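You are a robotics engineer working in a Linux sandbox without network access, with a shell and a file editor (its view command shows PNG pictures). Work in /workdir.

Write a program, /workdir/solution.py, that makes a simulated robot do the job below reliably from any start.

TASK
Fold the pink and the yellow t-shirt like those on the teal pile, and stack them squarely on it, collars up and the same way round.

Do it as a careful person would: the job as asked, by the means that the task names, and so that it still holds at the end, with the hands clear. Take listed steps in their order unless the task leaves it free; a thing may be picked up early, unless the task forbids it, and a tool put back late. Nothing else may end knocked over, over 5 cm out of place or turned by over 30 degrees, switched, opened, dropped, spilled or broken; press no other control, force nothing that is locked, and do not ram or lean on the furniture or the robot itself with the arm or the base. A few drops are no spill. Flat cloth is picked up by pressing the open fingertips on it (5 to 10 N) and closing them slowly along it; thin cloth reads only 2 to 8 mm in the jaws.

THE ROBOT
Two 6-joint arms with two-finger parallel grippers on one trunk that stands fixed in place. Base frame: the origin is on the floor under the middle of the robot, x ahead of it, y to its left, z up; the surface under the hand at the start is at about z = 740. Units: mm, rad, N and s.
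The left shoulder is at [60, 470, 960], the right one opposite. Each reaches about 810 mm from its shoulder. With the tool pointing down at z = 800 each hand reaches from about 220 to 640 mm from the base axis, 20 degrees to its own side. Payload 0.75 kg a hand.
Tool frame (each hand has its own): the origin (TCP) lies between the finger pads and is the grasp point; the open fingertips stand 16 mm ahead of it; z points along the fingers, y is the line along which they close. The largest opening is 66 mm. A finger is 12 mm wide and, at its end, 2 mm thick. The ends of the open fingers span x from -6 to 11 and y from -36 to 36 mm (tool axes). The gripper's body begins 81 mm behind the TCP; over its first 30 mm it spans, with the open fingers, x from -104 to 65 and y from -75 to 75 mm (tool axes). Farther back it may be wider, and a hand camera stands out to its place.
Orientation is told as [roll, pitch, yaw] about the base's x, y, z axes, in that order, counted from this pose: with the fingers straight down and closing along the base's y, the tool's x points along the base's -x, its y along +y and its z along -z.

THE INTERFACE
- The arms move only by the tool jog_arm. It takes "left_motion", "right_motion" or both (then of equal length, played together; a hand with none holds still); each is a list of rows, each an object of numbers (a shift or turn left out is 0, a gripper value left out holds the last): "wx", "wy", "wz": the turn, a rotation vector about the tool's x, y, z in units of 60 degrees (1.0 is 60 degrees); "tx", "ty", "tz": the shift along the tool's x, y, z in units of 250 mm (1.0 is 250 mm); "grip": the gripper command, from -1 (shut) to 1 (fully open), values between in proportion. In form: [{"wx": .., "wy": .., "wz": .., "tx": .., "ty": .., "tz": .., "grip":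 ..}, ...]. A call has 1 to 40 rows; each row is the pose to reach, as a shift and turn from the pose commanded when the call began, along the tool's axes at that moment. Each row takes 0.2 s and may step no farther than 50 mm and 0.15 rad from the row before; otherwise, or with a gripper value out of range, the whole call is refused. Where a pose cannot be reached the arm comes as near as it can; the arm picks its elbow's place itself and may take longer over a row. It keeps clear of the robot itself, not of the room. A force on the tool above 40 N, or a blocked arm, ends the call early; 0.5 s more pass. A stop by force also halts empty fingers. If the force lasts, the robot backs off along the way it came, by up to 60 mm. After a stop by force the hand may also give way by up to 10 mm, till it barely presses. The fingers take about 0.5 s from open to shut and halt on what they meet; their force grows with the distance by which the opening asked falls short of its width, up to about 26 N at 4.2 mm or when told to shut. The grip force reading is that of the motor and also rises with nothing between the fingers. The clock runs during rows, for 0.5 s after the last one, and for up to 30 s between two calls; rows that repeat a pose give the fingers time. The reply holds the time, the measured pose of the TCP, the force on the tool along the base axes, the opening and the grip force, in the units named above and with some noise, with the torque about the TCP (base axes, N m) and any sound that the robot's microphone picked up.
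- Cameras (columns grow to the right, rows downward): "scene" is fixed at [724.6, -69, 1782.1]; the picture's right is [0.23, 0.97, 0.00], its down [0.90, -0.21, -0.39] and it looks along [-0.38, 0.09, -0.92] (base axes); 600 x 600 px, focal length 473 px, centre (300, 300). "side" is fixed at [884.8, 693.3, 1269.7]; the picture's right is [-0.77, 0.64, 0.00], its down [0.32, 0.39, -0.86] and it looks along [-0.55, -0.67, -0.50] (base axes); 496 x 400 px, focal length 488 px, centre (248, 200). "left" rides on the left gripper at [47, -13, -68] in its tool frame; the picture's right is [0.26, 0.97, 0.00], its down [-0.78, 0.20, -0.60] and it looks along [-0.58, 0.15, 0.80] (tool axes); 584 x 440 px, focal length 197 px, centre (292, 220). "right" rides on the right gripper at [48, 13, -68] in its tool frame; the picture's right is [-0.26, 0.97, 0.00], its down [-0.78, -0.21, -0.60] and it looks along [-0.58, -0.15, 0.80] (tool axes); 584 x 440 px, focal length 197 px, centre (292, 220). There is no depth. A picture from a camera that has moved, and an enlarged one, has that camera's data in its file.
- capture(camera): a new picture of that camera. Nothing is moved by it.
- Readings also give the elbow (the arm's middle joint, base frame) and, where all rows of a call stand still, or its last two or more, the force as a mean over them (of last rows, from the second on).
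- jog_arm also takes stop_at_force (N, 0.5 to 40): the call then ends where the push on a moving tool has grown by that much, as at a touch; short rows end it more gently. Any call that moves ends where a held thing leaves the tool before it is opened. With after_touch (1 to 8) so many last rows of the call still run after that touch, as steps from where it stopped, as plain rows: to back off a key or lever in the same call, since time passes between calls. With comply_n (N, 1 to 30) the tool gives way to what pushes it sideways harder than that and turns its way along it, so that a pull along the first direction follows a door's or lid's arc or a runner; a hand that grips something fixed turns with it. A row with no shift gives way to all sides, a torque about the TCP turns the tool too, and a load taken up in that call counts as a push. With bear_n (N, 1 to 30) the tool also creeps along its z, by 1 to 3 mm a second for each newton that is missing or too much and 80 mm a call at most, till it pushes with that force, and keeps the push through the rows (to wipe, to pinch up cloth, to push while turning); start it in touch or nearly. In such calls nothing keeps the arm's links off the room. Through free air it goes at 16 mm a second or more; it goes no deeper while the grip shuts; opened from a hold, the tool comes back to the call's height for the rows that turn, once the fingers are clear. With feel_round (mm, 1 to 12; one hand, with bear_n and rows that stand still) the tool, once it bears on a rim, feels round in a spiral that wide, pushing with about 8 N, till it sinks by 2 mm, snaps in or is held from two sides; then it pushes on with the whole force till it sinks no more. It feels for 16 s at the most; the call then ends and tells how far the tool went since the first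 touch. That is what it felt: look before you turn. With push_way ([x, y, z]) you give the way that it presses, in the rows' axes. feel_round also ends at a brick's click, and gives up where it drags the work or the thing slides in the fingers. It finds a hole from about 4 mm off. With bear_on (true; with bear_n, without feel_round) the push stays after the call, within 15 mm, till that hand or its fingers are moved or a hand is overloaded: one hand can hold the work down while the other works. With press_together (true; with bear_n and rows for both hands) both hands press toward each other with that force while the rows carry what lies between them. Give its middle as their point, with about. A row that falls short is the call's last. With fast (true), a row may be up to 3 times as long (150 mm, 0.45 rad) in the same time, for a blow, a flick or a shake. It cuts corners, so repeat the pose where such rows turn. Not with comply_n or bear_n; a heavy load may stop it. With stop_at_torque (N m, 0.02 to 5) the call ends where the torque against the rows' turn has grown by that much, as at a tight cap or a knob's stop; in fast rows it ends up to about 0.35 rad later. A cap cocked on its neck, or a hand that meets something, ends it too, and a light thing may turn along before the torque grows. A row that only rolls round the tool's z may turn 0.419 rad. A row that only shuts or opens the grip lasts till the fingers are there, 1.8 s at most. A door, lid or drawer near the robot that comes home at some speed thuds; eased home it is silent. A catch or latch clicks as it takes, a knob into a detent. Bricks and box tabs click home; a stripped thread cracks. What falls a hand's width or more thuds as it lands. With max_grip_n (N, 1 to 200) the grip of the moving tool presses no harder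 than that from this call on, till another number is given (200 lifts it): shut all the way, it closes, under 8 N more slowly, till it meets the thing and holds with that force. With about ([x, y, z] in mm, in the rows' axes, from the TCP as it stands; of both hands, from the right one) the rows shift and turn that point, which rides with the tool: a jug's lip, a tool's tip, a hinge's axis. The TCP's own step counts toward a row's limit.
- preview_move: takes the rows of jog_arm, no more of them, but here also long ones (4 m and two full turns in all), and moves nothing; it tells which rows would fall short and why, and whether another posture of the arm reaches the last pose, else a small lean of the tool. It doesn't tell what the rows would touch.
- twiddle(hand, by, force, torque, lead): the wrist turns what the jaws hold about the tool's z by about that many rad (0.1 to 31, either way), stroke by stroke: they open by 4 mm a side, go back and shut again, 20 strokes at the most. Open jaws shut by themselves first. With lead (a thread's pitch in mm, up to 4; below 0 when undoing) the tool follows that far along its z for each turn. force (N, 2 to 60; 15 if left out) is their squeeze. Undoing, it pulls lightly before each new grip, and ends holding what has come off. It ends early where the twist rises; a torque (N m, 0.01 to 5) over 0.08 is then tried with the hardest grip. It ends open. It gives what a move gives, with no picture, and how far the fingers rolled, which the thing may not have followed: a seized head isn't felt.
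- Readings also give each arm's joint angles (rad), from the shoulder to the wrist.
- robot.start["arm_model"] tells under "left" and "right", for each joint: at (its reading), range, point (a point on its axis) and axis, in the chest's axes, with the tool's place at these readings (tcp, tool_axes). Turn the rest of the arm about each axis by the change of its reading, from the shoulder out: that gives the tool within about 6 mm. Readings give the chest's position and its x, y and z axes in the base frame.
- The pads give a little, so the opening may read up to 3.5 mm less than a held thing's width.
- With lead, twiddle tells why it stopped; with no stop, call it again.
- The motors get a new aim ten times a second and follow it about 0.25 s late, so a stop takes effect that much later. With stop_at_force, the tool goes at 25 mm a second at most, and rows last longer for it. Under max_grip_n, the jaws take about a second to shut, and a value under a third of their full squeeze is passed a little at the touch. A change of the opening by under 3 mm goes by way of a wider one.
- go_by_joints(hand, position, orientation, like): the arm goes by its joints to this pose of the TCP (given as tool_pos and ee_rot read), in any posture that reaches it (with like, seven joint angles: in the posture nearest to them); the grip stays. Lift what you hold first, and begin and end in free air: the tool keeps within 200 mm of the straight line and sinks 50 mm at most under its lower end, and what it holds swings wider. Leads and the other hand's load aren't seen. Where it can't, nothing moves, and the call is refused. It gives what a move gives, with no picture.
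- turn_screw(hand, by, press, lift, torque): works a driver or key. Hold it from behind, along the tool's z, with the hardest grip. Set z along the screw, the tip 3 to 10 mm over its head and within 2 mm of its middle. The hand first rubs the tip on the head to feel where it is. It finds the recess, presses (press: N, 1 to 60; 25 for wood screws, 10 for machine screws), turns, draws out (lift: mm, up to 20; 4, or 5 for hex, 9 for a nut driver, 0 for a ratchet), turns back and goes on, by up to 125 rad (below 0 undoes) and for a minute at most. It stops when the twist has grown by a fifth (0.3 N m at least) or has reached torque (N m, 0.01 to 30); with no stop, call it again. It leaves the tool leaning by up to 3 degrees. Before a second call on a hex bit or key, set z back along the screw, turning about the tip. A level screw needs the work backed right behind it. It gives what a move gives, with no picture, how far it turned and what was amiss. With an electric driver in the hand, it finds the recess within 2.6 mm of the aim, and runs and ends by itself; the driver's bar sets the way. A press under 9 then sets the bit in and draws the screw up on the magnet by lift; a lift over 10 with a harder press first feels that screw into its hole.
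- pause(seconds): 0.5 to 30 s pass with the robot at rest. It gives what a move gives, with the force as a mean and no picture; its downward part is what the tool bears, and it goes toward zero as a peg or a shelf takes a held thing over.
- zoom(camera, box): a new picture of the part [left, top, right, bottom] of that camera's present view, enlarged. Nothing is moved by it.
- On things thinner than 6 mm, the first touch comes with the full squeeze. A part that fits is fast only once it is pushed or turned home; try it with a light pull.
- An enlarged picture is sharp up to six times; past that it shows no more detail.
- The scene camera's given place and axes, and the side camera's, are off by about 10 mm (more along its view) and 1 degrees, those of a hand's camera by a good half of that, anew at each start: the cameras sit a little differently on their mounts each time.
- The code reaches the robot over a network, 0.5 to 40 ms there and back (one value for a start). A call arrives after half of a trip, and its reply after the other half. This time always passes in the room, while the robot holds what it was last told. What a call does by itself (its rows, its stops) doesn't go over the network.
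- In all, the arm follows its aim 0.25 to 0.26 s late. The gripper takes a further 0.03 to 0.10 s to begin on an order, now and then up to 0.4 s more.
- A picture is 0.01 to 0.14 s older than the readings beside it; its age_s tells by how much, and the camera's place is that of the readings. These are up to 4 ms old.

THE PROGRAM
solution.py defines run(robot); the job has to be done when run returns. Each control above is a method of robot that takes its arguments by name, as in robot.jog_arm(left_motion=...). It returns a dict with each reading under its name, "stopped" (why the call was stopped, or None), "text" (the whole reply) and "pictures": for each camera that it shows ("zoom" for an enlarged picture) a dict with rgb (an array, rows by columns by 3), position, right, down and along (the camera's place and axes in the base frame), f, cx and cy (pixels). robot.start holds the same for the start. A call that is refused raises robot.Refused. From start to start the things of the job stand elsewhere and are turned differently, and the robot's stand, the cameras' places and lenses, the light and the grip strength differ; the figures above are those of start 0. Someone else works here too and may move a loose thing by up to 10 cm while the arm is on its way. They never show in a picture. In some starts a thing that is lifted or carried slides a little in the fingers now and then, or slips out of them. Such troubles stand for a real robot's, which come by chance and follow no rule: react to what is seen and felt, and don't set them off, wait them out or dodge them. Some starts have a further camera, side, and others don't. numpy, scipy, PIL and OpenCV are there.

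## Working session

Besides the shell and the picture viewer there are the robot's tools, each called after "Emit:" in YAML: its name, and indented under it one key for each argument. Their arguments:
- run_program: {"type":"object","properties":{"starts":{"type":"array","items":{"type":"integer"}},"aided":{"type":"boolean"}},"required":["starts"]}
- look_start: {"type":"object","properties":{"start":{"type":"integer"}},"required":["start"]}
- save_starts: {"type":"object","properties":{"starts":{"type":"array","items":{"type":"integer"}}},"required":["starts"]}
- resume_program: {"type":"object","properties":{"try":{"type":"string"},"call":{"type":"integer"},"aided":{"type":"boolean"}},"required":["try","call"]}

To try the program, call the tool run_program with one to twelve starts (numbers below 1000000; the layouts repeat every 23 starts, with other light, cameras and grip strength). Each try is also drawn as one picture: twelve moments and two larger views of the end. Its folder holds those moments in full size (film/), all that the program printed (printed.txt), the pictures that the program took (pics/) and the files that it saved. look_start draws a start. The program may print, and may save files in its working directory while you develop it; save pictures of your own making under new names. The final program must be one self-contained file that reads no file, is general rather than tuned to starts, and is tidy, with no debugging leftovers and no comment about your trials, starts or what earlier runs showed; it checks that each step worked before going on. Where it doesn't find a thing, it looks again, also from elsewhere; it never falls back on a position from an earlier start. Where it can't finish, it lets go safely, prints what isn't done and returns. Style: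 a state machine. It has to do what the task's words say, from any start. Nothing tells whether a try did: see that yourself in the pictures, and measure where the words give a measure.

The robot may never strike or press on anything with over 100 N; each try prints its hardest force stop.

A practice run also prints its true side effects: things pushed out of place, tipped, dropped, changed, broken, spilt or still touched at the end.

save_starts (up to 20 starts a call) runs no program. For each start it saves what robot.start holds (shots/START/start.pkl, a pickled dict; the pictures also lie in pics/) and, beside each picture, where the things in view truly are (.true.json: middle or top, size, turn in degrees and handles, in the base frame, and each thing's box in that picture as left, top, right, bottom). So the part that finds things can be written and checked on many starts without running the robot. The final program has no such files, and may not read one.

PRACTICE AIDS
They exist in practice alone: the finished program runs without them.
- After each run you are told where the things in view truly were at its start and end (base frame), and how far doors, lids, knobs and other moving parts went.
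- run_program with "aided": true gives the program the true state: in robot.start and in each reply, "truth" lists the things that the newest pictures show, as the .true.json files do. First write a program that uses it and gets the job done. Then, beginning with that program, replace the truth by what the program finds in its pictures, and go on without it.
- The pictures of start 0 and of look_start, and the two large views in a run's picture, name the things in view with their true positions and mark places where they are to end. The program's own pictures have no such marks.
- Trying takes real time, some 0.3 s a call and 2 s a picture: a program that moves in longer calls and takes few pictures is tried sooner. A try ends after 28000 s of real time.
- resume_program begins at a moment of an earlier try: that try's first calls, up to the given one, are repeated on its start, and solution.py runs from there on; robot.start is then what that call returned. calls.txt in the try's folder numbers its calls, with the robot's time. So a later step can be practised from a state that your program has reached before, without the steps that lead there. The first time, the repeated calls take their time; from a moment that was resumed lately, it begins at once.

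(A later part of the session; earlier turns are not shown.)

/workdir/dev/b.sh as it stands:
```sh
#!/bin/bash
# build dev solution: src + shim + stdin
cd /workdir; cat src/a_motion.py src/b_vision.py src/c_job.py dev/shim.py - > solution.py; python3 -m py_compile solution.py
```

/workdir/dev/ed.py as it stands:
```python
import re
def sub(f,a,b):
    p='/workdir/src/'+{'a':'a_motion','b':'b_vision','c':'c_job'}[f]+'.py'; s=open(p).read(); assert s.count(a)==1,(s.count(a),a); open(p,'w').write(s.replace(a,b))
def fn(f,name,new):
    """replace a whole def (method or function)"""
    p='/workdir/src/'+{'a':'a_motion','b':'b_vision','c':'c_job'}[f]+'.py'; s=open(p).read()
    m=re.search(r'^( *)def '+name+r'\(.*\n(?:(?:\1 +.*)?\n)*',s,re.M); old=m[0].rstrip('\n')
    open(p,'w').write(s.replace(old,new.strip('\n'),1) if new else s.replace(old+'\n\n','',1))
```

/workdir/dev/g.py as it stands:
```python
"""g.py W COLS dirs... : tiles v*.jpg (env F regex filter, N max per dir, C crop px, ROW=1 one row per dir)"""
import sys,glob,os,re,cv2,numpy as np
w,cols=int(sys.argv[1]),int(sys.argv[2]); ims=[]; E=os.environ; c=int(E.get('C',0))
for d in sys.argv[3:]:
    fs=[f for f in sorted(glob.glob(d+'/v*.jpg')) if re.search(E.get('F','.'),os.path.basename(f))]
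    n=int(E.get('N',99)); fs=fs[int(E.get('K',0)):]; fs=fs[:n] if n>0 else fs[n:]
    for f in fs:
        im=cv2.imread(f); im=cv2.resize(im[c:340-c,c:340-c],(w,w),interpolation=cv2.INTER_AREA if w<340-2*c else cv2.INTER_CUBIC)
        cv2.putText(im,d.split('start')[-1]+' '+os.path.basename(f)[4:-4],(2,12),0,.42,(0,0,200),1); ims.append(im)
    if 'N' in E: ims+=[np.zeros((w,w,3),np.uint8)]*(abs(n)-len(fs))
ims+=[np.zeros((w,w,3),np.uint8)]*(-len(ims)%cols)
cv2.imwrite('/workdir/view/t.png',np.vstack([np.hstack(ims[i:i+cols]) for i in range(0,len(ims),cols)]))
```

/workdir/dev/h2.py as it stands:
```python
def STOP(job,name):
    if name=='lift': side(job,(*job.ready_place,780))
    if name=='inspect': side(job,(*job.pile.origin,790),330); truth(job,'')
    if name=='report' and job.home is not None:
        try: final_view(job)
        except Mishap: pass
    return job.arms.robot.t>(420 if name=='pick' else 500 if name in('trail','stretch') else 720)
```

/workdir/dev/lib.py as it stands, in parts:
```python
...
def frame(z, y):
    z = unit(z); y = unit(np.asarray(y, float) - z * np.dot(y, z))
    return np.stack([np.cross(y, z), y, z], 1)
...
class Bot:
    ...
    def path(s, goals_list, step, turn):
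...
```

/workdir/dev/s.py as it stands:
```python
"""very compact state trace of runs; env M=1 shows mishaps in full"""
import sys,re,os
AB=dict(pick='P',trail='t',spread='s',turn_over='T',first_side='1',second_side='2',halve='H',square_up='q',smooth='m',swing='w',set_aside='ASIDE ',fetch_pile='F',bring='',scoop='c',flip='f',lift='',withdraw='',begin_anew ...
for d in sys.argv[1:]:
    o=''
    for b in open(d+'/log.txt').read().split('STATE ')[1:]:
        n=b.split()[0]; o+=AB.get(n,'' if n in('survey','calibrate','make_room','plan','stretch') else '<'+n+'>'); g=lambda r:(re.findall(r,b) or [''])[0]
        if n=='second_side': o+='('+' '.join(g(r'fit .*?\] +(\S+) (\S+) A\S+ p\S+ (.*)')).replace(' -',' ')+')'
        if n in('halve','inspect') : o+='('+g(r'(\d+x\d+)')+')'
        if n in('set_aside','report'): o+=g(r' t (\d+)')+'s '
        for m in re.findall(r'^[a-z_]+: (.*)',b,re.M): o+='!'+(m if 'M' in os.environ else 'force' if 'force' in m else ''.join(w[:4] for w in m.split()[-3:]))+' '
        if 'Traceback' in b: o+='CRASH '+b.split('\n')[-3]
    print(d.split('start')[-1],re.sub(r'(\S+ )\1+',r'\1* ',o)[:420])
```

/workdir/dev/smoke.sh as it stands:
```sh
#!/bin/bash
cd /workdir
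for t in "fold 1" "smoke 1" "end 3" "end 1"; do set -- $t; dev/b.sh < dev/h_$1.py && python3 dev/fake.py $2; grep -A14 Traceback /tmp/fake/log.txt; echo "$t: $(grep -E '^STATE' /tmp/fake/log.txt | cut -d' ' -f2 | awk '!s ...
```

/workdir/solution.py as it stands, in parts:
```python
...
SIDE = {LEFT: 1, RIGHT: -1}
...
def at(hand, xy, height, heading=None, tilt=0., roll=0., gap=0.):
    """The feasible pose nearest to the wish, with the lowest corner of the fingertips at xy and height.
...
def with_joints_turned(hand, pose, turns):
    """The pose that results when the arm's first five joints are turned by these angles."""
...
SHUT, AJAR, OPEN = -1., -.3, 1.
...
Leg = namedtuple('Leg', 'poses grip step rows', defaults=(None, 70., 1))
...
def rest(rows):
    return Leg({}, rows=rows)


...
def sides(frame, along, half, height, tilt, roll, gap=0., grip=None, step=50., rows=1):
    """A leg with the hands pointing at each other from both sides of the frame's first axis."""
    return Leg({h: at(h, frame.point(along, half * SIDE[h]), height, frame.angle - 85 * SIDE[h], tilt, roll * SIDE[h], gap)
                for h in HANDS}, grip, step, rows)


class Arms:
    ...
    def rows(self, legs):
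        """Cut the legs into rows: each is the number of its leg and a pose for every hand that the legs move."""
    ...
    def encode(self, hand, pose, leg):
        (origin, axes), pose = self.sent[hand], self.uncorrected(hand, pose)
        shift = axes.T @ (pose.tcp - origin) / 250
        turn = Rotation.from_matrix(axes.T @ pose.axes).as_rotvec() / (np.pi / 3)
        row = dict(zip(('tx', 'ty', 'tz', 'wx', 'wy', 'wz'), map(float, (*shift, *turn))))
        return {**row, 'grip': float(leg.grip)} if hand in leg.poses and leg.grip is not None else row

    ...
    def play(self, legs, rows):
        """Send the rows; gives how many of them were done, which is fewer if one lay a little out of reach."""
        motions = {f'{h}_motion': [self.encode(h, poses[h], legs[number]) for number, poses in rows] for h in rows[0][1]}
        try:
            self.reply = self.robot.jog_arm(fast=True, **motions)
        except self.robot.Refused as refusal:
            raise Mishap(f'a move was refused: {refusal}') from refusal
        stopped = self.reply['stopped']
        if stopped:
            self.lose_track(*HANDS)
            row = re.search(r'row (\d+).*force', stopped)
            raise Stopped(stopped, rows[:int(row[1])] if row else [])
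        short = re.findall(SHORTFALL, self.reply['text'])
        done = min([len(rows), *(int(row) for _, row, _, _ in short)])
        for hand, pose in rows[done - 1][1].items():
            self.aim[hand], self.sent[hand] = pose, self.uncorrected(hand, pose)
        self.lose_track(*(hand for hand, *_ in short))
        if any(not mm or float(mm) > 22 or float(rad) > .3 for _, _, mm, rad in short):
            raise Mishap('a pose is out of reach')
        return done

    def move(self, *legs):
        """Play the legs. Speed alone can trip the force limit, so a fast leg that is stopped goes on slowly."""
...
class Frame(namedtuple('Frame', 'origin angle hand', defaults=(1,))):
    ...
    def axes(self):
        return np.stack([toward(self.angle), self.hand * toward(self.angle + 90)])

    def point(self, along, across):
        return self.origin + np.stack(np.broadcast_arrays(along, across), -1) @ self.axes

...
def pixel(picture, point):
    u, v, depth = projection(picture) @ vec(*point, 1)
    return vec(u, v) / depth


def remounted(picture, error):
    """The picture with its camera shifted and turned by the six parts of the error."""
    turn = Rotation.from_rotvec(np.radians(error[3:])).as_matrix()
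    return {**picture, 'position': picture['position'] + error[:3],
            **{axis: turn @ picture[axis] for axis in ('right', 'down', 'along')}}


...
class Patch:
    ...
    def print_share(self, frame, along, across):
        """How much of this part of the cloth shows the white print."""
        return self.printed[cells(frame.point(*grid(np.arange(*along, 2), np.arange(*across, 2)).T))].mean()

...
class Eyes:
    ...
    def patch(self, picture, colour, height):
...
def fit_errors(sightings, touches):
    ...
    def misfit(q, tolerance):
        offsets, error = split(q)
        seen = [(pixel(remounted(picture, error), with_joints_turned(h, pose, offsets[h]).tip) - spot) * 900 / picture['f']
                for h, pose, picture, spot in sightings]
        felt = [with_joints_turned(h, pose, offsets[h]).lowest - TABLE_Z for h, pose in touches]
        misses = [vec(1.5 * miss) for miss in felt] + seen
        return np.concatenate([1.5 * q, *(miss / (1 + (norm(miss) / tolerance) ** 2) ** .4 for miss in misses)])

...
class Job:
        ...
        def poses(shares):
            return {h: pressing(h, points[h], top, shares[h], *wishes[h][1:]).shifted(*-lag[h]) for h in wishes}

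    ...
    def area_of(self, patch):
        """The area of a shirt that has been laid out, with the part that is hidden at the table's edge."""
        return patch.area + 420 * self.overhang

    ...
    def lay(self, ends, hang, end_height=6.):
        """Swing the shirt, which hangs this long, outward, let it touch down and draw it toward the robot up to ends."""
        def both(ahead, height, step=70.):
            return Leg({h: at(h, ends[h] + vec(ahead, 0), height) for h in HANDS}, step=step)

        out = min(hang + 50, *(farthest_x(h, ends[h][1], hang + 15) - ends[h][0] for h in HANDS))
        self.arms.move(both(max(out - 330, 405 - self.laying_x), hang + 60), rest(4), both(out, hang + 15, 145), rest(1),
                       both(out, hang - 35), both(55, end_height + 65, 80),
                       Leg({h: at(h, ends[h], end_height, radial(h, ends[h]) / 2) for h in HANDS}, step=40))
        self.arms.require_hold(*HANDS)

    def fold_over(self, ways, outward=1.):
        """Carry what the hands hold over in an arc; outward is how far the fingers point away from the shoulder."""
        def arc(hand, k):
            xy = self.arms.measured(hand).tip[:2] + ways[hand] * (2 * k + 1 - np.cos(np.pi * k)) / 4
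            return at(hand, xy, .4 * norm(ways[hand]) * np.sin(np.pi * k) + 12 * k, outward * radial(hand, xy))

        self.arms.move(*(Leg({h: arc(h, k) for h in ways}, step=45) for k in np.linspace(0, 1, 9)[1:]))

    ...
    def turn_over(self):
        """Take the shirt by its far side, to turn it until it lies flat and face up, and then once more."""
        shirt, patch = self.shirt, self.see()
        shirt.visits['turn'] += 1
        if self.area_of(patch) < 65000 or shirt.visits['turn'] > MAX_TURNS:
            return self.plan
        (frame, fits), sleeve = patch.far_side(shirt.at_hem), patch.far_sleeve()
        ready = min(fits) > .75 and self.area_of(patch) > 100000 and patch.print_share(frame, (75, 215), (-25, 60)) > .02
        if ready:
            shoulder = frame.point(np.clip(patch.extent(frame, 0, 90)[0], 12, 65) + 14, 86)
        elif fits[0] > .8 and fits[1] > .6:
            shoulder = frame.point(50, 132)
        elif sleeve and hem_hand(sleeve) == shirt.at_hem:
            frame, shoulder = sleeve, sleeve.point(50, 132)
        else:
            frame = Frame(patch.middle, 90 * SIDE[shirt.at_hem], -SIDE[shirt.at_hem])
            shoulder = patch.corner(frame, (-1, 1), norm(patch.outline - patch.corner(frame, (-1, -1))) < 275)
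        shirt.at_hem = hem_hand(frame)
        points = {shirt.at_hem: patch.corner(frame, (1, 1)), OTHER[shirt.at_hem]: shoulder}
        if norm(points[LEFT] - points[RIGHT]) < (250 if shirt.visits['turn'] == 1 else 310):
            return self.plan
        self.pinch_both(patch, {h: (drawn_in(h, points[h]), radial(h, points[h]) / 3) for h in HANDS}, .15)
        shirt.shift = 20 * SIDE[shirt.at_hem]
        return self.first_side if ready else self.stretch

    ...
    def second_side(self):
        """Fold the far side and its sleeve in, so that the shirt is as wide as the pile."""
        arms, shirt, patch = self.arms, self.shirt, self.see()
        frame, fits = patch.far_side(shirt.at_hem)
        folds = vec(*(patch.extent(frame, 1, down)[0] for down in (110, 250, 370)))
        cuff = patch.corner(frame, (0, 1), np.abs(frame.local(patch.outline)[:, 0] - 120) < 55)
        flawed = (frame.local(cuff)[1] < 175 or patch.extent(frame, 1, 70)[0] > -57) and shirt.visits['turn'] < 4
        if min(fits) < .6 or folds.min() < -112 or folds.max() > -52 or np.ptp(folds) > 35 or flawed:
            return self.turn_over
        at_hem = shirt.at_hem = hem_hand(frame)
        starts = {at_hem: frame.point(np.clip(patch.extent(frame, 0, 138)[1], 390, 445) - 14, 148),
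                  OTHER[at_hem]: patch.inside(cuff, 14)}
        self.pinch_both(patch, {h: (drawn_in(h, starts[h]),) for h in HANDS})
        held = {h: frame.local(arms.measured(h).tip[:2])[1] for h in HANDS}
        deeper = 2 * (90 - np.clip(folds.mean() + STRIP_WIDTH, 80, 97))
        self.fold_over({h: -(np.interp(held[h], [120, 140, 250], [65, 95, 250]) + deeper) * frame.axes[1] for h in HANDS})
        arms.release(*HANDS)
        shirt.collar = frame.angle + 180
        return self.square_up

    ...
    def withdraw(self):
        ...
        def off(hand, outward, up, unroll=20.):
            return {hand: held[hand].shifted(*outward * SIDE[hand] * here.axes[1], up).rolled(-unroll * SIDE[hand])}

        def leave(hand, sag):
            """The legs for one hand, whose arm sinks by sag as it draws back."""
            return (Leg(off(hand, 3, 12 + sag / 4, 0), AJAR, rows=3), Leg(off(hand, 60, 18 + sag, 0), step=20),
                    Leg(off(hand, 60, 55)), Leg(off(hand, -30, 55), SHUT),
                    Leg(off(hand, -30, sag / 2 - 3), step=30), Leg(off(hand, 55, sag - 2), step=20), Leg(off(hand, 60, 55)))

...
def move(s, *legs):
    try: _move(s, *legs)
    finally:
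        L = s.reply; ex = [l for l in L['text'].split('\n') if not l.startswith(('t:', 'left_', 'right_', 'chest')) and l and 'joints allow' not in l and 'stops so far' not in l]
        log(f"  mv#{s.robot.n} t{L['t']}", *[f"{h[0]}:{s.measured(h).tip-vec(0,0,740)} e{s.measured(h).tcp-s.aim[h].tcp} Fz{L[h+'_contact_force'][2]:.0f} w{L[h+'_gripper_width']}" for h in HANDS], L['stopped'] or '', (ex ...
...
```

```bash
cd /workdir && cat > /tmp/e.py <<'EOF'
import sys; sys.path.insert(0,'dev')
from ed import *
sub('a','''    return Leg({h: at(h, frame.point(along, half * SIDE[h]), height, frame.angle - 85 * SIDE[h], tilt, roll * SIDE[h], gap)
                for h in HANDS}, grip, step, rows)''','''    return Leg({h: at(h, frame.point(along, half * side), height, frame.angle - 85 * side, tilt, roll * side, gap)
                for h, side in SIDE.items()}, grip, step, rows)''')
sub('a','''        motions = {f'{h}_motion': [self.encode(h, poses[h], legs[number]) for number, poses in rows] for h in rows[0][1]}
''','''        motions = {f'{h}_motion': [self.encode(h, poses[h], legs[number]) for number, poses in rows]
                   for h in rows[0][1]}
''')
sub('b','''        seen = [(pixel(remounted(picture, error), with_joints_turned(h, pose, offsets[h]).tip) - spot) * 900 / picture['f']
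                for h, pose, picture, spot in sightings]''','''        seen = [(pixel(remounted(picture, error), with_joints_turned(h, pose, offsets[h]).tip) - spot)
                * 900 / picture['f'] for h, pose, picture, spot in sightings]''')
sub('c','''"""Swing the shirt, which hangs this long, outward, let it touch down and draw it toward the robot up to ends."""''','''"""Swing the shirt, which hangs this long, outward, let it touch down and draw it back up to ends."""''')
sub('c','''        self.arms.move(both(max(out - 330, 405 - self.laying_x), hang + 60), rest(4), both(out, hang + 15, 145), rest(1),
                       both(out, hang - 35), both(55, end_height + 65, 80),''','''        self.arms.move(both(max(out - 330, 405 - self.laying_x), hang + 60), rest(4),
                       both(out, hang + 15, 145), rest(1), both(out, hang - 35), both(55, end_height + 65, 80),''')
sub('c','''        ready = min(fits) > .75 and self.area_of(patch) > 100000 and patch.print_share(frame, (75, 215), (-25, 60)) > .02
''','''        face_up = patch.print_share(frame, (75, 215), (-25, 60)) > .02
        ready = face_up and min(fits) > .75 and self.area_of(patch) > 100000
''')
sub('c','''        self.fold_over({h: -(np.interp(held[h], [120, 140, 250], [65, 95, 250]) + deeper) * frame.axes[1] for h in HANDS})
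''','''        ways = {h: np.interp(held[h], [120, 140, 250], [65, 95, 250]) + deeper for h in HANDS}
        self.fold_over({h: -ways[h] * frame.axes[1] for h in HANDS})
''')
sub('c','''                    Leg(off(hand, 60, 55)), Leg(off(hand, -30, 55), SHUT),
                    Leg(off(hand, -30, sag / 2 - 3), step=30), Leg(off(hand, 55, sag - 2), step=20), Leg(off(hand, 60, 55)))''','''                    Leg(off(hand, 60, 55)), Leg(off(hand, -30, 55), SHUT), Leg(off(hand, -30, sag / 2 - 3), step=30),
                    Leg(off(hand, 55, sag - 2), step=20), Leg(off(hand, 60, 55)))''')
EOF
python3 /tmp/e.py; awk 'length>120' src/*.py; sed -i 's/420 if name==.pick. else 500 if name in(.trail.,.stretch.) else 720/560 if name=="pick" else 640 if name in("trail","stretch") else 900/' dev/h2.py; tail -1 dev/h2.py; timeout 550 dev/smoke.sh 2>&1 | cut -c1-260; dev/b.sh < dev/h2.py; python3 -m pyflakes solution.py 2>&1 | head
```

```text
    return job.arms.robot.t>(560 if name=="pick" else 640 if name in("trail","stretch") else 900)
fold 1: survey turn_over first_side second_side square_up halve smooth 
smoke 1: survey plan pick trail stretch spread turn_over 
spread: no side of the shirt was found
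trail: the trailing end is out of reach
end 3: survey fetch_pile set_aside swing plan bring scoop lift flip withdraw inspect unstack begin_anew return_pile pick trail 
trail: the trailing end is out of reach
end 1: survey fetch_pile set_aside swing plan bring scoop lift flip withdraw inspect unstack begin_anew return_pile pick trail 
trail: the trailing end is out of reach
python3.13: No module named pyflakes
```

Emit:
run_program:
  starts: [213,217,223,215,229,233,234,225,227,228,220,218]

```text
start 213: the program ran to its end; ended at 480 s after 392 calls; force stops 1, the hardest at 40 N; side effects: none; picture: runs/074_start213/film.png
truly, at the start (base frame, mm): pink t-shirt middle [359.0, 367.0, 766.0], its own corners (two of the hem, then the upper outer ends) [[377.0, 361.0, 741.0], [342.0, 418.0, 741.0], [320.0, 454.0, 745.0], [426.0, 294.0, 741.0]], the middle of its top edge [358.0, 482.0, 741.0], 24% lying open; yellow t-shirt middle [315.0, -416.0, 766.0], its own corners (two of the hem, then the upper outer ends) [[298.0, -408.0, 741.0], [325.0, -469.0, 741.0], [342.0, -507.0, 745.0], [258.0, -335.0, 741.0]], the middle of its top edge [301.0, -530.0, 741.0], 24% lying open
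truly, at the end (base frame, mm): pink t-shirt middle [585.0, -444.0, 813.0], its own corners (two of the hem, then the upper outer ends) [[649.0, -403.0, 808.0], [680.0, -513.0, 807.0], [580.0, -409.0, 807.0], [599.0, -452.0, 803.0]], the middle of its top edge [698.0, -433.0, 799.0], 27% lying open; yellow t-shirt middle [584.0, -430.0, 792.0], its own corners (two of the hem, then the upper outer ends) [[709.0, -402.0, 791.0], [682.0, -486.0, 792.0], [648.0, -440.0, 787.0], [565.0, -483.0, 797.0]], the middle of its top edge [681.0, -416.0, 807.0], 26% lying open; folded teal t-shirt middle [591.0, -432.0, 771.0], turned -91.0 degrees; folded teal t-shirt middle [603.0, -431.0, 750.0], turned -93.0 degrees

start 217: the program ran to its end; ended at 451 s after 378 calls; force stops 0; side effects: none; picture: runs/074_start217/film.png
truly, at the start (base frame, mm): pink t-shirt middle [416.0, 226.0, 766.0], its own corners (two of the hem, then the upper outer ends) [[432.0, 215.0, 741.0], [412.0, 279.0, 741.0], [399.0, 319.0, 745.0], [464.0, 139.0, 741.0]], the middle of its top edge [442.0, 338.0, 741.0], 24% lying open; yellow t-shirt middle [324.0, -514.0, 766.0], its own corners (two of the hem, then the upper outer ends) [[308.0, -504.0, 741.0], [330.0, -567.0, 741.0], [344.0, -607.0, 745.0], [274.0, -428.0, 741.0]], the middle of its top edge [302.0, -627.0, 741.0], 24% lying open
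truly, at the end (base frame, mm): pink t-shirt middle [577.0, -541.0, 813.0], its own corners (two of the hem, then the upper outer ends) [[646.0, -512.0, 811.0], [688.0, -556.0, 797.0], [558.0, -515.0, 812.0], [590.0, -523.0, 804.0]], the middle of its top edge [679.0, -533.0, 798.0], 24% lying open; yellow t-shirt middle [577.0, -540.0, 791.0], its own corners (two of the hem, then the upper outer ends) [[672.0, -505.0, 792.0], [678.0, -548.0, 788.0], [606.0, -552.0, 788.0], [591.0, -570.0, 797.0]], the middle of its top edge [685.0, -531.0, 788.0], 28% lying open; folded teal t-shirt middle [586.0, -534.0, 771.0], turned -89.0 degrees; folded teal t-shirt middle [608.0, -548.0, 750.0], turned -90.0 degrees

start 223: the program ran to its end; ended at 619 s after 487 calls; force stops 0; side effects: none; picture: runs/074_start223/film.png
truly, at the start (base frame, mm): pink t-shirt middle [376.0, 415.0, 766.0], its own corners (two of the hem, then the upper outer ends) [[394.0, 409.0, 741.0], [358.0, 466.0, 741.0], [335.0, 501.0, 745.0], [443.0, 343.0, 741.0]], the middle of its top edge [373.0, 530.0, 741.0], 24% lying open; yellow t-shirt middle [312.0, -302.0, 766.0], its own corners (two of the hem, then the upper outer ends) [[295.0, -292.0, 741.0], [319.0, -355.0, 741.0], [334.0, -394.0, 745.0], [260.0, -217.0, 741.0]], the middle of its top edge [292.0, -415.0, 741.0], 24% lying open
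truly, at the end (base frame, mm): pink t-shirt middle [574.0, -343.0, 814.0], its own corners (two of the hem, then the upper outer ends) [[671.0, -293.0, 803.0], [670.0, -402.0, 813.0], [548.0, -305.0, 822.0], [615.0, -327.0, 807.0]], the middle of its top edge [678.0, -355.0, 792.0], 27% lying open; yellow t-shirt middle [572.0, -338.0, 792.0], its own corners (two of the hem, then the upper outer ends) [[670.0, -275.0, 792.0], [663.0, -392.0, 785.0], [566.0, -294.0, 793.0], [611.0, -333.0, 786.0]], the middle of its top edge [677.0, -349.0, 787.0], 27% lying open; folded teal t-shirt middle [581.0, -339.0, 771.0], turned -89.0 degrees; folded teal t-shirt middle [595.0, -338.0, 750.0], turned -91.0 degrees

start 215: the program ran to its end; ended at 431 s after 365 calls; force stops 0; side effects: none; picture: runs/074_start215/film.png
truly, at the start (base frame, mm): pink t-shirt middle [318.0, 405.0, 766.0], its own corners (two of the hem, then the upper outer ends) [[334.0, 394.0, 741.0], [314.0, 458.0, 741.0], [301.0, 498.0, 745.0], [366.0, 318.0, 741.0]], the middle of its top edge [344.0, 517.0, 741.0], 24% lying open; yellow t-shirt middle [283.0, -391.0, 766.0], its own corners (two of the hem, then the upper outer ends) [[271.0, -377.0, 741.0], [271.0, -444.0, 741.0], [271.0, -486.0, 745.0], [264.0, -294.0, 741.0]], the middle of its top edge [224.0, -490.0, 741.0], 24% lying open
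truly, at the end (base frame, mm): pink t-shirt middle [544.0, -386.0, 813.0], its own corners (two of the hem, then the upper outer ends) [[624.0, -325.0, 807.0], [633.0, -460.0, 809.0], [540.0, -345.0, 805.0], [598.0, -375.0, 800.0]], the middle of its top edge [646.0, -394.0, 798.0], 25% lying open; yellow t-shirt middle [544.0, -388.0, 791.0], its own corners (two of the hem, then the upper outer ends) [[650.0, -332.0, 783.0], [646.0, -460.0, 789.0], [583.0, -387.0, 786.0], [539.0, -409.0, 795.0]], the middle of its top edge [646.0, -386.0, 789.0], 29% lying open; folded teal t-shirt middle [540.0, -389.0, 771.0], turned -89.0 degrees; folded teal t-shirt middle [552.0, -387.0, 750.0], turned -91.0 degrees

start 229: the program ran to its end; ended at 636 s after 494 calls; force stops 1, the hardest at 48 N; side effects: none; picture: runs/074_start229/film.png
truly, at the start (base frame, mm): pink t-shirt middle [328.0, 230.0, 766.0], its own corners (two of the hem, then the upper outer ends) [[346.0, 229.0, 741.0], [297.0, 274.0, 741.0], [266.0, 302.0, 745.0], [412.0, 177.0, 741.0]], the middle of its top edge [295.0, 340.0, 741.0], 24% lying open; yellow t-shirt middle [285.0, -540.0, 766.0], its own corners (two of the hem, then the upper outer ends) [[272.0, -527.0, 741.0], [278.0, -593.0, 741.0], [282.0, -635.0, 745.0], [257.0, -445.0, 741.0]], the middle of its top edge [236.0, -644.0, 741.0], 24% lying open; folded teal t-shirt middle [545.0, -595.0, 771.0], turned -89.0 degrees; folded teal t-shirt middle [555.0, -591.0, 750.0], turned -91.0 degrees
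truly, at the end (base frame, mm): pink t-shirt middle [552.0, -585.0, 812.0], its own corners (two of the hem, then the upper outer ends) [[651.0, -499.0, 810.0], [649.0, -589.0, 796.0], [548.0, -579.0, 823.0], [564.0, -562.0, 805.0]], the middle of its top edge [650.0, -569.0, 799.0], 27% lying open; yellow t-shirt middle [552.0, -585.0, 790.0], its own corners (two of the hem, then the upper outer ends) [[661.0, -479.0, 790.0], [664.0, -647.0, 791.0], [565.0, -590.0, 786.0], [544.0, -623.0, 791.0]], the middle of its top edge [655.0, -590.0, 790.0], 29% lying open; folded teal t-shirt middle [553.0, -585.0, 771.0], turned -88.0 degrees; folded teal t-shirt middle [562.0, -581.0, 750.0], turned -91.0 degrees

start 233: the program ran to its end; ended at 513 s after 423 calls; force stops 0; side effects: none; picture: runs/074_start233/film.png
truly, at the start (base frame, mm): pink t-shirt middle [630.0, 354.0, 766.0], its own corners (two of the hem, then the upper outer ends) [[646.0, 345.0, 741.0], [621.0, 407.0, 741.0], [605.0, 446.0, 745.0], [684.0, 271.0, 741.0]], the middle of its top edge [647.0, 468.0, 741.0], 24% lying open; yellow t-shirt middle [550.0, -397.0, 766.0], its own corners (two of the hem, then the upper outer ends) [[535.0, -386.0, 741.0], [551.0, -451.0, 741.0], [561.0, -492.0, 745.0], [508.0, -307.0, 741.0]], the middle of its top edge [517.0, -507.0, 741.0], 24% lying open
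truly, at the end (base frame, mm): pink t-shirt middle [831.0, -374.0, 815.0], its own corners (two of the hem, then the upper outer ends) [[946.0, -331.0, 813.0], [919.0, -417.0, 805.0], [812.0, -338.0, 821.0], [856.0, -312.0, 814.0]], the middle of its top edge [925.0, -385.0, 808.0], 24% lying open; yellow t-shirt middle [839.0, -384.0, 792.0], its own corners (two of the hem, then the upper outer ends) [[955.0, -357.0, 782.0], [932.0, -464.0, 789.0], [855.0, -464.0, 809.0], [837.0, -410.0, 796.0]], the middle of its top edge [949.0, -389.0, 787.0], 27% lying open; folded teal t-shirt middle [842.0, -381.0, 771.0], turned -92.0 degrees; folded teal t-shirt middle [852.0, -380.0, 750.0], turned -94.0 degrees

start 234: the program ran to its end; ended at 493 s after 400 calls; force stops 0; side effects: none; picture: runs/074_start234/film.png
truly, at the start (base frame, mm): pink t-shirt middle [646.0, 426.0, 766.0], its own corners (two of the hem, then the upper outer ends) [[665.0, 424.0, 741.0], [617.0, 470.0, 741.0], [586.0, 499.0, 745.0], [730.0, 373.0, 741.0]], the middle of its top edge [614.0, 536.0, 741.0], 24% lying open; yellow t-shirt middle [554.0, -267.0, 766.0], its own corners (two of the hem, then the upper outer ends) [[540.0, -256.0, 741.0], [553.0, -321.0, 741.0], [562.0, -362.0, 745.0], [515.0, -176.0, 741.0]], the middle of its top edge [518.0, -376.0, 741.0], 24% lying open
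truly, at the end (base frame, mm): pink t-shirt middle [838.0, -326.0, 814.0], its own corners (two of the hem, then the upper outer ends) [[950.0, -236.0, 773.0], [917.0, -397.0, 803.0], [828.0, -291.0, 816.0], [868.0, -268.0, 810.0]], the middle of its top edge [937.0, -343.0, 813.0], 27% lying open; yellow t-shirt middle [837.0, -336.0, 792.0], its own corners (two of the hem, then the upper outer ends) [[950.0, -318.0, 783.0], [943.0, -394.0, 790.0], [851.0, -390.0, 795.0], [826.0, -376.0, 800.0]], the middle of its top edge [936.0, -318.0, 804.0], 25% lying open; folded teal t-shirt middle [843.0, -333.0, 771.0], turned -90.0 degrees; folded teal t-shirt middle [853.0, -330.0, 750.0], turned -92.0 degrees

start 225: the program ran to its end; ended at 599 s after 464 calls; force stops 0; side effects: none; picture: runs/074_start225/film.png
truly, at the start (base frame, mm): pink t-shirt middle [619.0, 335.0, 766.0], its own corners (two of the hem, then the upper outer ends) [[637.0, 329.0, 741.0], [601.0, 386.0, 741.0], [578.0, 421.0, 745.0], [687.0, 263.0, 741.0]], the middle of its top edge [616.0, 450.0, 741.0], 24% lying open; yellow t-shirt middle [529.0, -388.0, 766.0], its own corners (two of the hem, then the upper outer ends) [[517.0, -374.0, 741.0], [517.0, -441.0, 741.0], [517.0, -483.0, 745.0], [510.0, -291.0, 741.0]], the middle of its top edge [470.0, -487.0, 741.0], 24% lying open
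truly, at the end (base frame, mm): pink t-shirt middle [769.0, -430.0, 816.0], its own corners (two of the hem, then the upper outer ends) [[875.0, -375.0, 800.0], [854.0, -488.0, 811.0], [767.0, -362.0, 818.0], [758.0, -404.0, 810.0]], the middle of its top edge [870.0, -421.0, 806.0], 25% lying open; yellow t-shirt middle [770.0, -436.0, 792.0], its own corners (two of the hem, then the upper outer ends) [[872.0, -397.0, 783.0], [855.0, -511.0, 799.0], [802.0, -479.0, 794.0], [769.0, -466.0, 799.0]], the middle of its top edge [878.0, -437.0, 784.0], 25% lying open; folded teal t-shirt middle [777.0, -438.0, 771.0], turned -93.0 degrees; folded teal t-shirt middle [787.0, -438.0, 750.0], turned -96.0 degrees

start 227: the program ran to its end; ended at 272 s after 233 calls; force stops 1, the hardest at 40 N; side effects: pink shirt is still touched; picture: runs/074_start227/film.png
truly, at the start (base frame, mm): pink t-shirt middle [625.0, 449.0, 766.0], its own corners (two of the hem, then the upper outer ends) [[644.0, 444.0, 741.0], [605.0, 498.0, 741.0], [581.0, 533.0, 745.0], [697.0, 380.0, 741.0]], the middle of its top edge [616.0, 563.0, 741.0], 24% lying open; yellow t-shirt middle [601.0, -428.0, 766.0], its own corners (two of the hem, then the upper outer ends) [[586.0, -416.0, 741.0], [599.0, -482.0, 741.0], [608.0, -523.0, 745.0], [563.0, -337.0, 741.0]], the middle of its top edge [563.0, -537.0, 741.0], 24% lying open
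truly, at the end (base frame, mm): pink t-shirt middle [352.0, 448.0, 745.0], its own corners (two of the hem, then the upper outer ends) [[315.0, 431.0, 902.0], [295.0, 448.0, 700.0], [390.0, 360.0, 568.0], [401.0, 481.0, 709.0]], the middle of its top edge [429.0, 404.0, 604.0], 14% lying open; yellow t-shirt middle [599.0, -518.0, 760.0], its own corners (two of the hem, then the upper outer ends) [[571.0, -501.0, 742.0], [600.0, -574.0, 741.0], [609.0, -615.0, 746.0], [562.0, -411.0, 741.0]], the middle of its top edge [566.0, -627.0, 742.0], 25% lying open

start 228: the program ran to its end; ended at 471 s after 379 calls; force stops 0; side effects: none; picture: runs/074_start228/film.png
truly, at the start (base frame, mm): pink t-shirt middle [535.0, 285.0, 766.0], its own corners (two of the hem, then the upper outer ends) [[553.0, 280.0, 741.0], [516.0, 335.0, 741.0], [492.0, 370.0, 745.0], [606.0, 216.0, 741.0]], the middle of its top edge [528.0, 400.0, 741.0], 24% lying open; yellow t-shirt middle [479.0, -517.0, 766.0], its own corners (two of the hem, then the upper outer ends) [[467.0, -503.0, 741.0], [467.0, -570.0, 741.0], [467.0, -612.0, 745.0], [460.0, -420.0, 741.0]], the middle of its top edge [420.0, -616.0, 741.0], 24% lying open
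truly, at the end (base frame, mm): pink t-shirt middle [732.0, -477.0, 813.0], its own corners (two of the hem, then the upper outer ends) [[819.0, -420.0, 814.0], [825.0, -503.0, 808.0], [722.0, -436.0, 813.0], [758.0, -464.0, 803.0]], the middle of its top edge [839.0, -471.0, 794.0], 26% lying open; yellow t-shirt middle [736.0, -482.0, 791.0], its own corners (two of the hem, then the upper outer ends) [[843.0, -421.0, 784.0], [829.0, -566.0, 783.0], [764.0, -496.0, 790.0], [717.0, -514.0, 795.0]], the middle of its top edge [844.0, -493.0, 783.0], 30% lying open; folded teal t-shirt middle [738.0, -479.0, 771.0], turned -87.0 degrees; folded teal t-shirt middle [751.0, -473.0, 750.0], turned -90.0 degrees

start 220: the program ran to its end; ended at 469 s after 392 calls; force stops 0; side effects: none; picture: runs/074_start220/film.png
truly, at the start (base frame, mm): pink t-shirt middle [426.0, 336.0, 766.0], its own corners (two of the hem, then the upper outer ends) [[444.0, 334.0, 741.0], [398.0, 382.0, 741.0], [368.0, 412.0, 745.0], [507.0, 280.0, 741.0]], the middle of its top edge [399.0, 448.0, 741.0], 24% lying open; yellow t-shirt middle [392.0, -418.0, 766.0], its own corners (two of the hem, then the upper outer ends) [[379.0, -404.0, 741.0], [383.0, -471.0, 741.0], [385.0, -513.0, 745.0], [368.0, -322.0, 741.0]], the middle of its top edge [339.0, -520.0, 741.0], 24% lying open
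truly, at the end (base frame, mm): pink t-shirt middle [628.0, -387.0, 813.0], its own corners (two of the hem, then the upper outer ends) [[740.0, -333.0, 799.0], [711.0, -436.0, 801.0], [618.0, -352.0, 814.0], [676.0, -372.0, 802.0]], the middle of its top edge [728.0, -408.0, 805.0], 24% lying open; yellow t-shirt middle [628.0, -380.0, 790.0], its own corners (two of the hem, then the upper outer ends) [[720.0, -336.0, 786.0], [713.0, -479.0, 775.0], [646.0, -362.0, 785.0], [618.0, -398.0, 792.0]], the middle of its top edge [742.0, -381.0, 783.0], 31% lying open; folded teal t-shirt middle [631.0, -379.0, 771.0], turned -93.0 degrees; folded teal t-shirt middle [657.0, -392.0, 750.0], turned -95.0 degrees

start 218: the program ran to its end; ended at 473 s after 394 calls; force stops 0; side effects: none; picture: runs/074_start218/film.png
truly, at the start (base frame, mm): pink t-shirt middle [418.0, 424.0, 766.0], its own corners (two of the hem, then the upper outer ends) [[437.0, 421.0, 741.0], [392.0, 470.0, 741.0], [363.0, 501.0, 745.0], [498.0, 366.0, 741.0]], the middle of its top edge [394.0, 536.0, 741.0], 24% lying open; yellow t-shirt middle [383.0, -321.0, 766.0], its own corners (two of the hem, then the upper outer ends) [[366.0, -312.0, 741.0], [392.0, -374.0, 741.0], [409.0, -412.0, 745.0], [328.0, -239.0, 741.0]], the middle of its top edge [368.0, -435.0, 741.0], 24% lying open
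truly, at the end (base frame, mm): pink t-shirt middle [624.0, -383.0, 815.0], its own corners (two of the hem, then the upper outer ends) [[723.0, -342.0, 802.0], [725.0, -458.0, 816.0], [602.0, -336.0, 823.0], [666.0, -383.0, 812.0]], the middle of its top edge [732.0, -376.0, 810.0], 29% lying open; yellow t-shirt middle [624.0, -390.0, 794.0], its own corners (two of the hem, then the upper outer ends) [[726.0, -372.0, 791.0], [727.0, -417.0, 784.0], [635.0, -355.0, 793.0], [631.0, -385.0, 787.0]], the middle of its top edge [722.0, -390.0, 800.0], 23% lying open; folded teal t-shirt middle [628.0, -384.0, 771.0], turned -92.0 degrees; folded teal t-shirt middle [645.0, -386.0, 750.0], turned -94.0 degrees
```

```bash
cd /workdir; cp -r src src_074; python3 dev/s.py runs/074* | cut -c1-420; rm -f view/t.png; F='inspect|final' N=-5 C=50 python3 dev/g.py 180 10 runs/074*
```

```text
213 PtssTsT12(-90 100/100 83 102 97)qH(417x182)mwwASIDE 170s ASIDE 181s PPts!catctheclot tsssT12(92 100/94 81 93 89)qH(404x174)mwwFwcfI(201x184)wwcfI(211x187)REND478s 
215 PtssTsT12(-88 100/100 74 90 89)qH(398x178)mwwASIDE 184s ASIDE 194s PPtssT12(94 99/100 94 104 92)qH(413x185)mwwFwcfI(192x215)wcfI(194x203)REND429s 
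217 PtssTsT12(-88 100/99 83 97 93)qH(413x169)mwwASIDE 170s ASIDE 180s PPtsssT12(93 100/100 79 91 82)qH(419x177)mwwFwcfI(201x197)wwcfI(196x176)REND449s 
218 PtsssTsT12(-91 100/98 79 95 96)qH(414x181)mwwASIDE 196s ASIDE 207s PPtssTsT12(-94 100/99 85 99 91)qH(414x168)mwwFwcfI(184x164)wcfI(202x203)REND471s 
220 PtssTsT12(-93 100/99 76 86 85)qH(406x167)mwwASIDE 179s ASIDE 190s PtssTsTsT12(88 99/100 76 91 95)qH(408x174)mwwFwcfI(203x218)wcfI(187x172)REND467s 
223 PtsssTsT12(-91 100/99 81 87 88)qH(416x177)mmmwwASIDE 231s ASIDE 241s PPtsssssssssTsTsT12(-90 100/99 78 92 89)qH(415x173)mmwwFwcfI(194x197)wcfI(201x201)REND617s 
225 PtssssssssssT12(-83 100/97 63 73 82)qH(406x163)mwwASIDE 270s ASIDE 280s PtsssT12(86 99/99 62 94 96)TsT12(90 100/100 73 82 91)qH(411x162)mwwFwcfI(202x173)wcfI(194x182)REND596s 
227 PtssssTsT12(-85 100/99 69 93 99)qH(411x173)mm!hasbeenmove * w ANEW P!seeninreac * PEND271s 
228 PtssTsT12(-89 100/99 79 97 93)qH(407x173)mwwASIDE 173s ASIDE 183s PtsstsssTsT12(90 100/91 78 88 91)qH(411x172)mwwFwcfI(197x213)wcfI(200x188)REND468s 
229 PtssTsT12(-92 100/93 110 97 86)qH(416x185)mwwASIDE 180s ASIDE 191s PPtssssTsTsTsTsTsTPtssssT12(90 100/61 70 91 93)qH(420x180)mwwFwcfI(201x208)wcfI(194x202)REND634s 
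233 PtsssTsT12(-91 100/98 81 102 96)qH(413x163)mwwASIDE 189s ASIDE 200s PtsssTsTsT12(90 100/99 85 97 101)qH(418x162)mwwFwcfI(203x182)wcfI(189x166)REND510s 
234 PtsssTsT12(-86 100/100 75 93 92)qH(409x160)mwwASIDE 203s ASIDE 214s PtsssT12(90 100/100 80 95 99)qH(408x164)mwwFwcfI(191x172)wcfI(185x190)REND490s 
```

View /workdir/view/t.png

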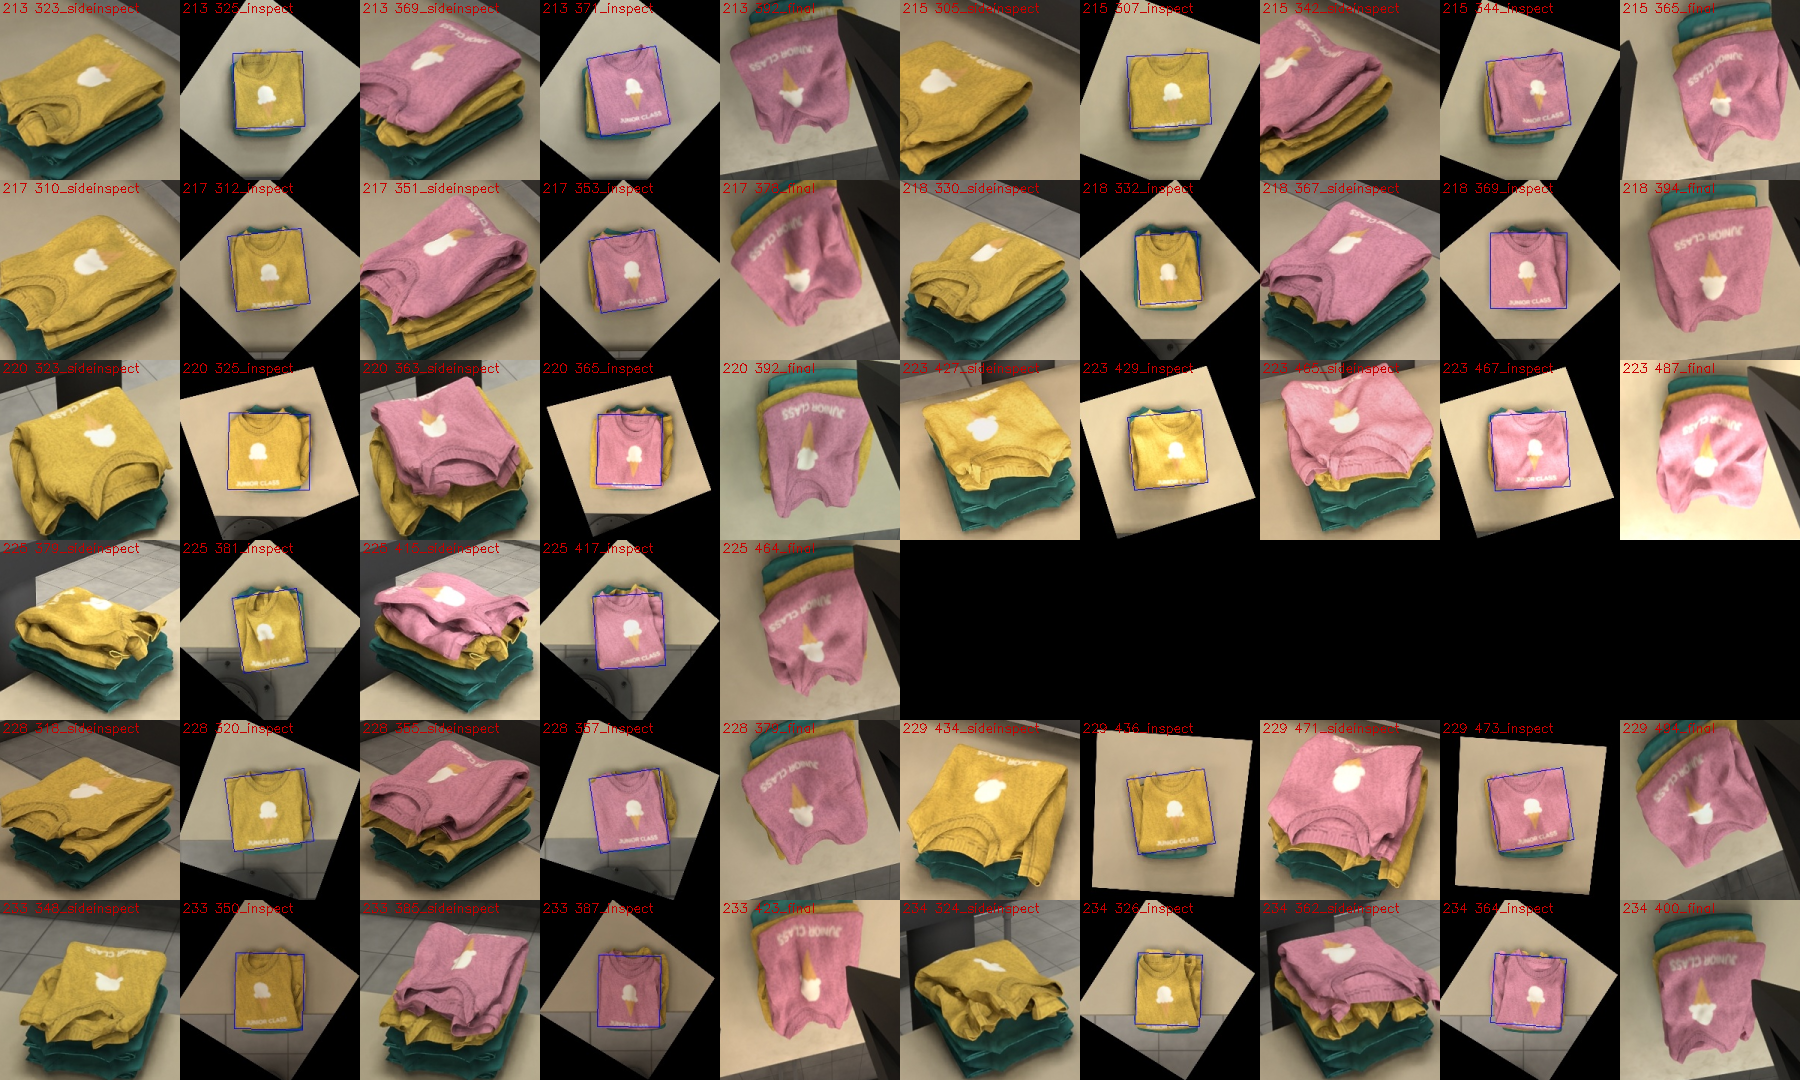

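```bash
cd /workdir && awk '/STATE square_up/{f=1} f' runs/074_start227/log.txt | sed -E 's/([0-9])\.([] ,])/\1\2/g; s/ +/ /g; s/\[ /[/g; s/mv#([0-9]+) t\S+/\1/' | cut -c1-170 | head -50; rm -f view/t.png; F='second|square|halve|smooth|swing|pick' K=1 N=10 python3 dev/g.py 260 5 runs/074_start227
```

```text
STATE square_up call 145 t 183.0
 box [546 55] 97 407x172 ext [427 186] c27
 148 l:[522 223 52] e[-4 1 0] Fz3 w0.0 r:[567 -112 51] e[-4 0 -1] Fz3 w0.0 
 150 l:[334 475 242] e[4 -4 -3] Fz2 w0.0 r:[332 -475 243] e[2 4 -2] Fz2 w0.0 
STATE halve call 150 t 188.9
 box [552 62] 274 411x173 ext [427 186] c25
 pinch {'left': array([495, -134]), 'right': array([639, -124])}
 153 l:[494 -120 44] e[2 2 -5] Fz6 w42.6 r:[639 -119 46] e[0 -3 -2] Fz3 w43.3 
 155 l:[498 -119 9] e[14 -5 22] Fz8 w3.4 r:[637 -108 9] e[7 10 23] Fz10 w4.0 
 156 l:[507 -183 207] e[3 3 -30] Fz-4 w3.3 r:[638 -165 213] e[-1 4 -22] Fz-4 w3.9 
 159 l:[491 27 20] e[0 -4 -8] Fz-5 w3.3 r:[612 38 35] e[2 3 5] Fz3 w3.9 
 160 l:[486 30 111] e[-5 -0 -17] Fz-6 w0.0 r:[608 35 107] e[-2 -0 -23] Fz-5 w0.2 
 161 l:[325 477 239] e[-5 -3 -6] Fz-6 w0.0 r:[332 -476 243] e[2 4 -2] Fz2 w0.2 
STATE smooth call 161 t 202.3
 box [549 45] 89 196x171 ext [219 183] c28
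 164 l:[548 26 26] e[-2 -0 -0] Fz6 w66.2 r:[547 -23 13] e[7 8 19] Fz8 w65.6 
 165 l:[551 182 65] e[-2 -4 -10] Fz-6 w66.2 r:[544 -24 79] e[-4 -1 -19] Fz-4 w65.9 
 166 l:[609 25 30] e[3 -0 3] Fz3 w42.9 r:[591 -21 15] e[6 12 23] Fz9 w42.8 
 167 l:[607 185 63] e[-1 -0 -12] Fz-5 w42.9 r:[589 -24 76] e[-5 1 -22] Fz-5 w42.6 
 168 l:[492 27 27] e[-4 0 -0] Fz5 w42.9 r:[500 -23 7] e[5 6 12] Fz8 w42.4 
 169 l:[497 185 68] e[-1 -3 -7] Fz-6 w42.9 r:[498 -25 83] e[-3 -2 -16] Fz-5 w42.9 
 170 l:[327 476 237] e[-3 -4 -8] Fz-6 w42.9 r:[328 -475 238] e[-2 4 -7] Fz-4 w42.9 
 box [293 558] 89 242x93 ext [264 147] c17
STATE smooth call 172 t 217.4
 175 l:[310 531 55] e[5 -6 2] Fz1 w66.0 r:[327 -476 239] e[-3 4 -6] Fz-6 w42.9 
smooth: the pink cloth has been moved
 177 l:[326 479 235] e[-4 -1 -10] Fz-6 w33.0 r:[328 -477 241] e[-2 3 -4] Fz-2 w32.8 
STATE smooth call 177 t 221.6
 180 l:[340 485 56] e[4 -6 3] Fz1 w66.0 r:[328 -477 241] e[-2 3 -4] Fz-2 w32.8 
smooth: the pink cloth has been moved
 182 l:[327 478 237] e[-3 -2 -8] Fz-5 w32.9 r:[329 -477 241] e[-1 3 -4] Fz-1 w32.8 
STATE smooth call 182 t 225.8
 185 l:[337 501 55] e[4 -4 2] Fz1 w65.9 r:[329 -477 241] e[-1 2 -4] Fz-2 w32.8 
smooth: the pink cloth has been moved
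 187 l:[327 480 235] e[-3 0 -11] Fz-5 w32.8 r:[329 -477 242] e[-1 2 -3] Fz-1 w32.8 
STATE swing call 187 t 229.8
 box [325 506] 37 111x281 ext [164 320] c30
STATE begin_anew call 189 t 229.8
STATE plan call 189 t 229.8
STATE pick call 189 t 229.8
 192 l:[198 754 284] e[-2 -5 -11] Fz-6 w32.8 r:[200 -754 283] e[-0 5 -13] Fz-6 w32.8 
pick: no part of the shirt is seen in reach
 193 l:[324 479 241] e[-5 -1 -4] Fz-4 w32.8 r:[327 -482 244] e[-3 -2 -1] Fz-2 w32.8 
STATE plan call 193 t 233.9
STATE pick call 193 t 233.9
 196 l:[198 755 284] e[-2 -5 -11] Fz-5 w32.8 r:[199 -755 285] e[-1 5 -11] Fz-4 w32.8 
pick: no part of the shirt is seen in reach
 197 l:[325 477 241] e[-5 -3 -4] Fz-3 w32.8 r:[328 -479 243] e[-2 0 -2] Fz-1 w32.8 
STATE plan call 197 t 237.7
STATE pick call 197 t 237.7
```

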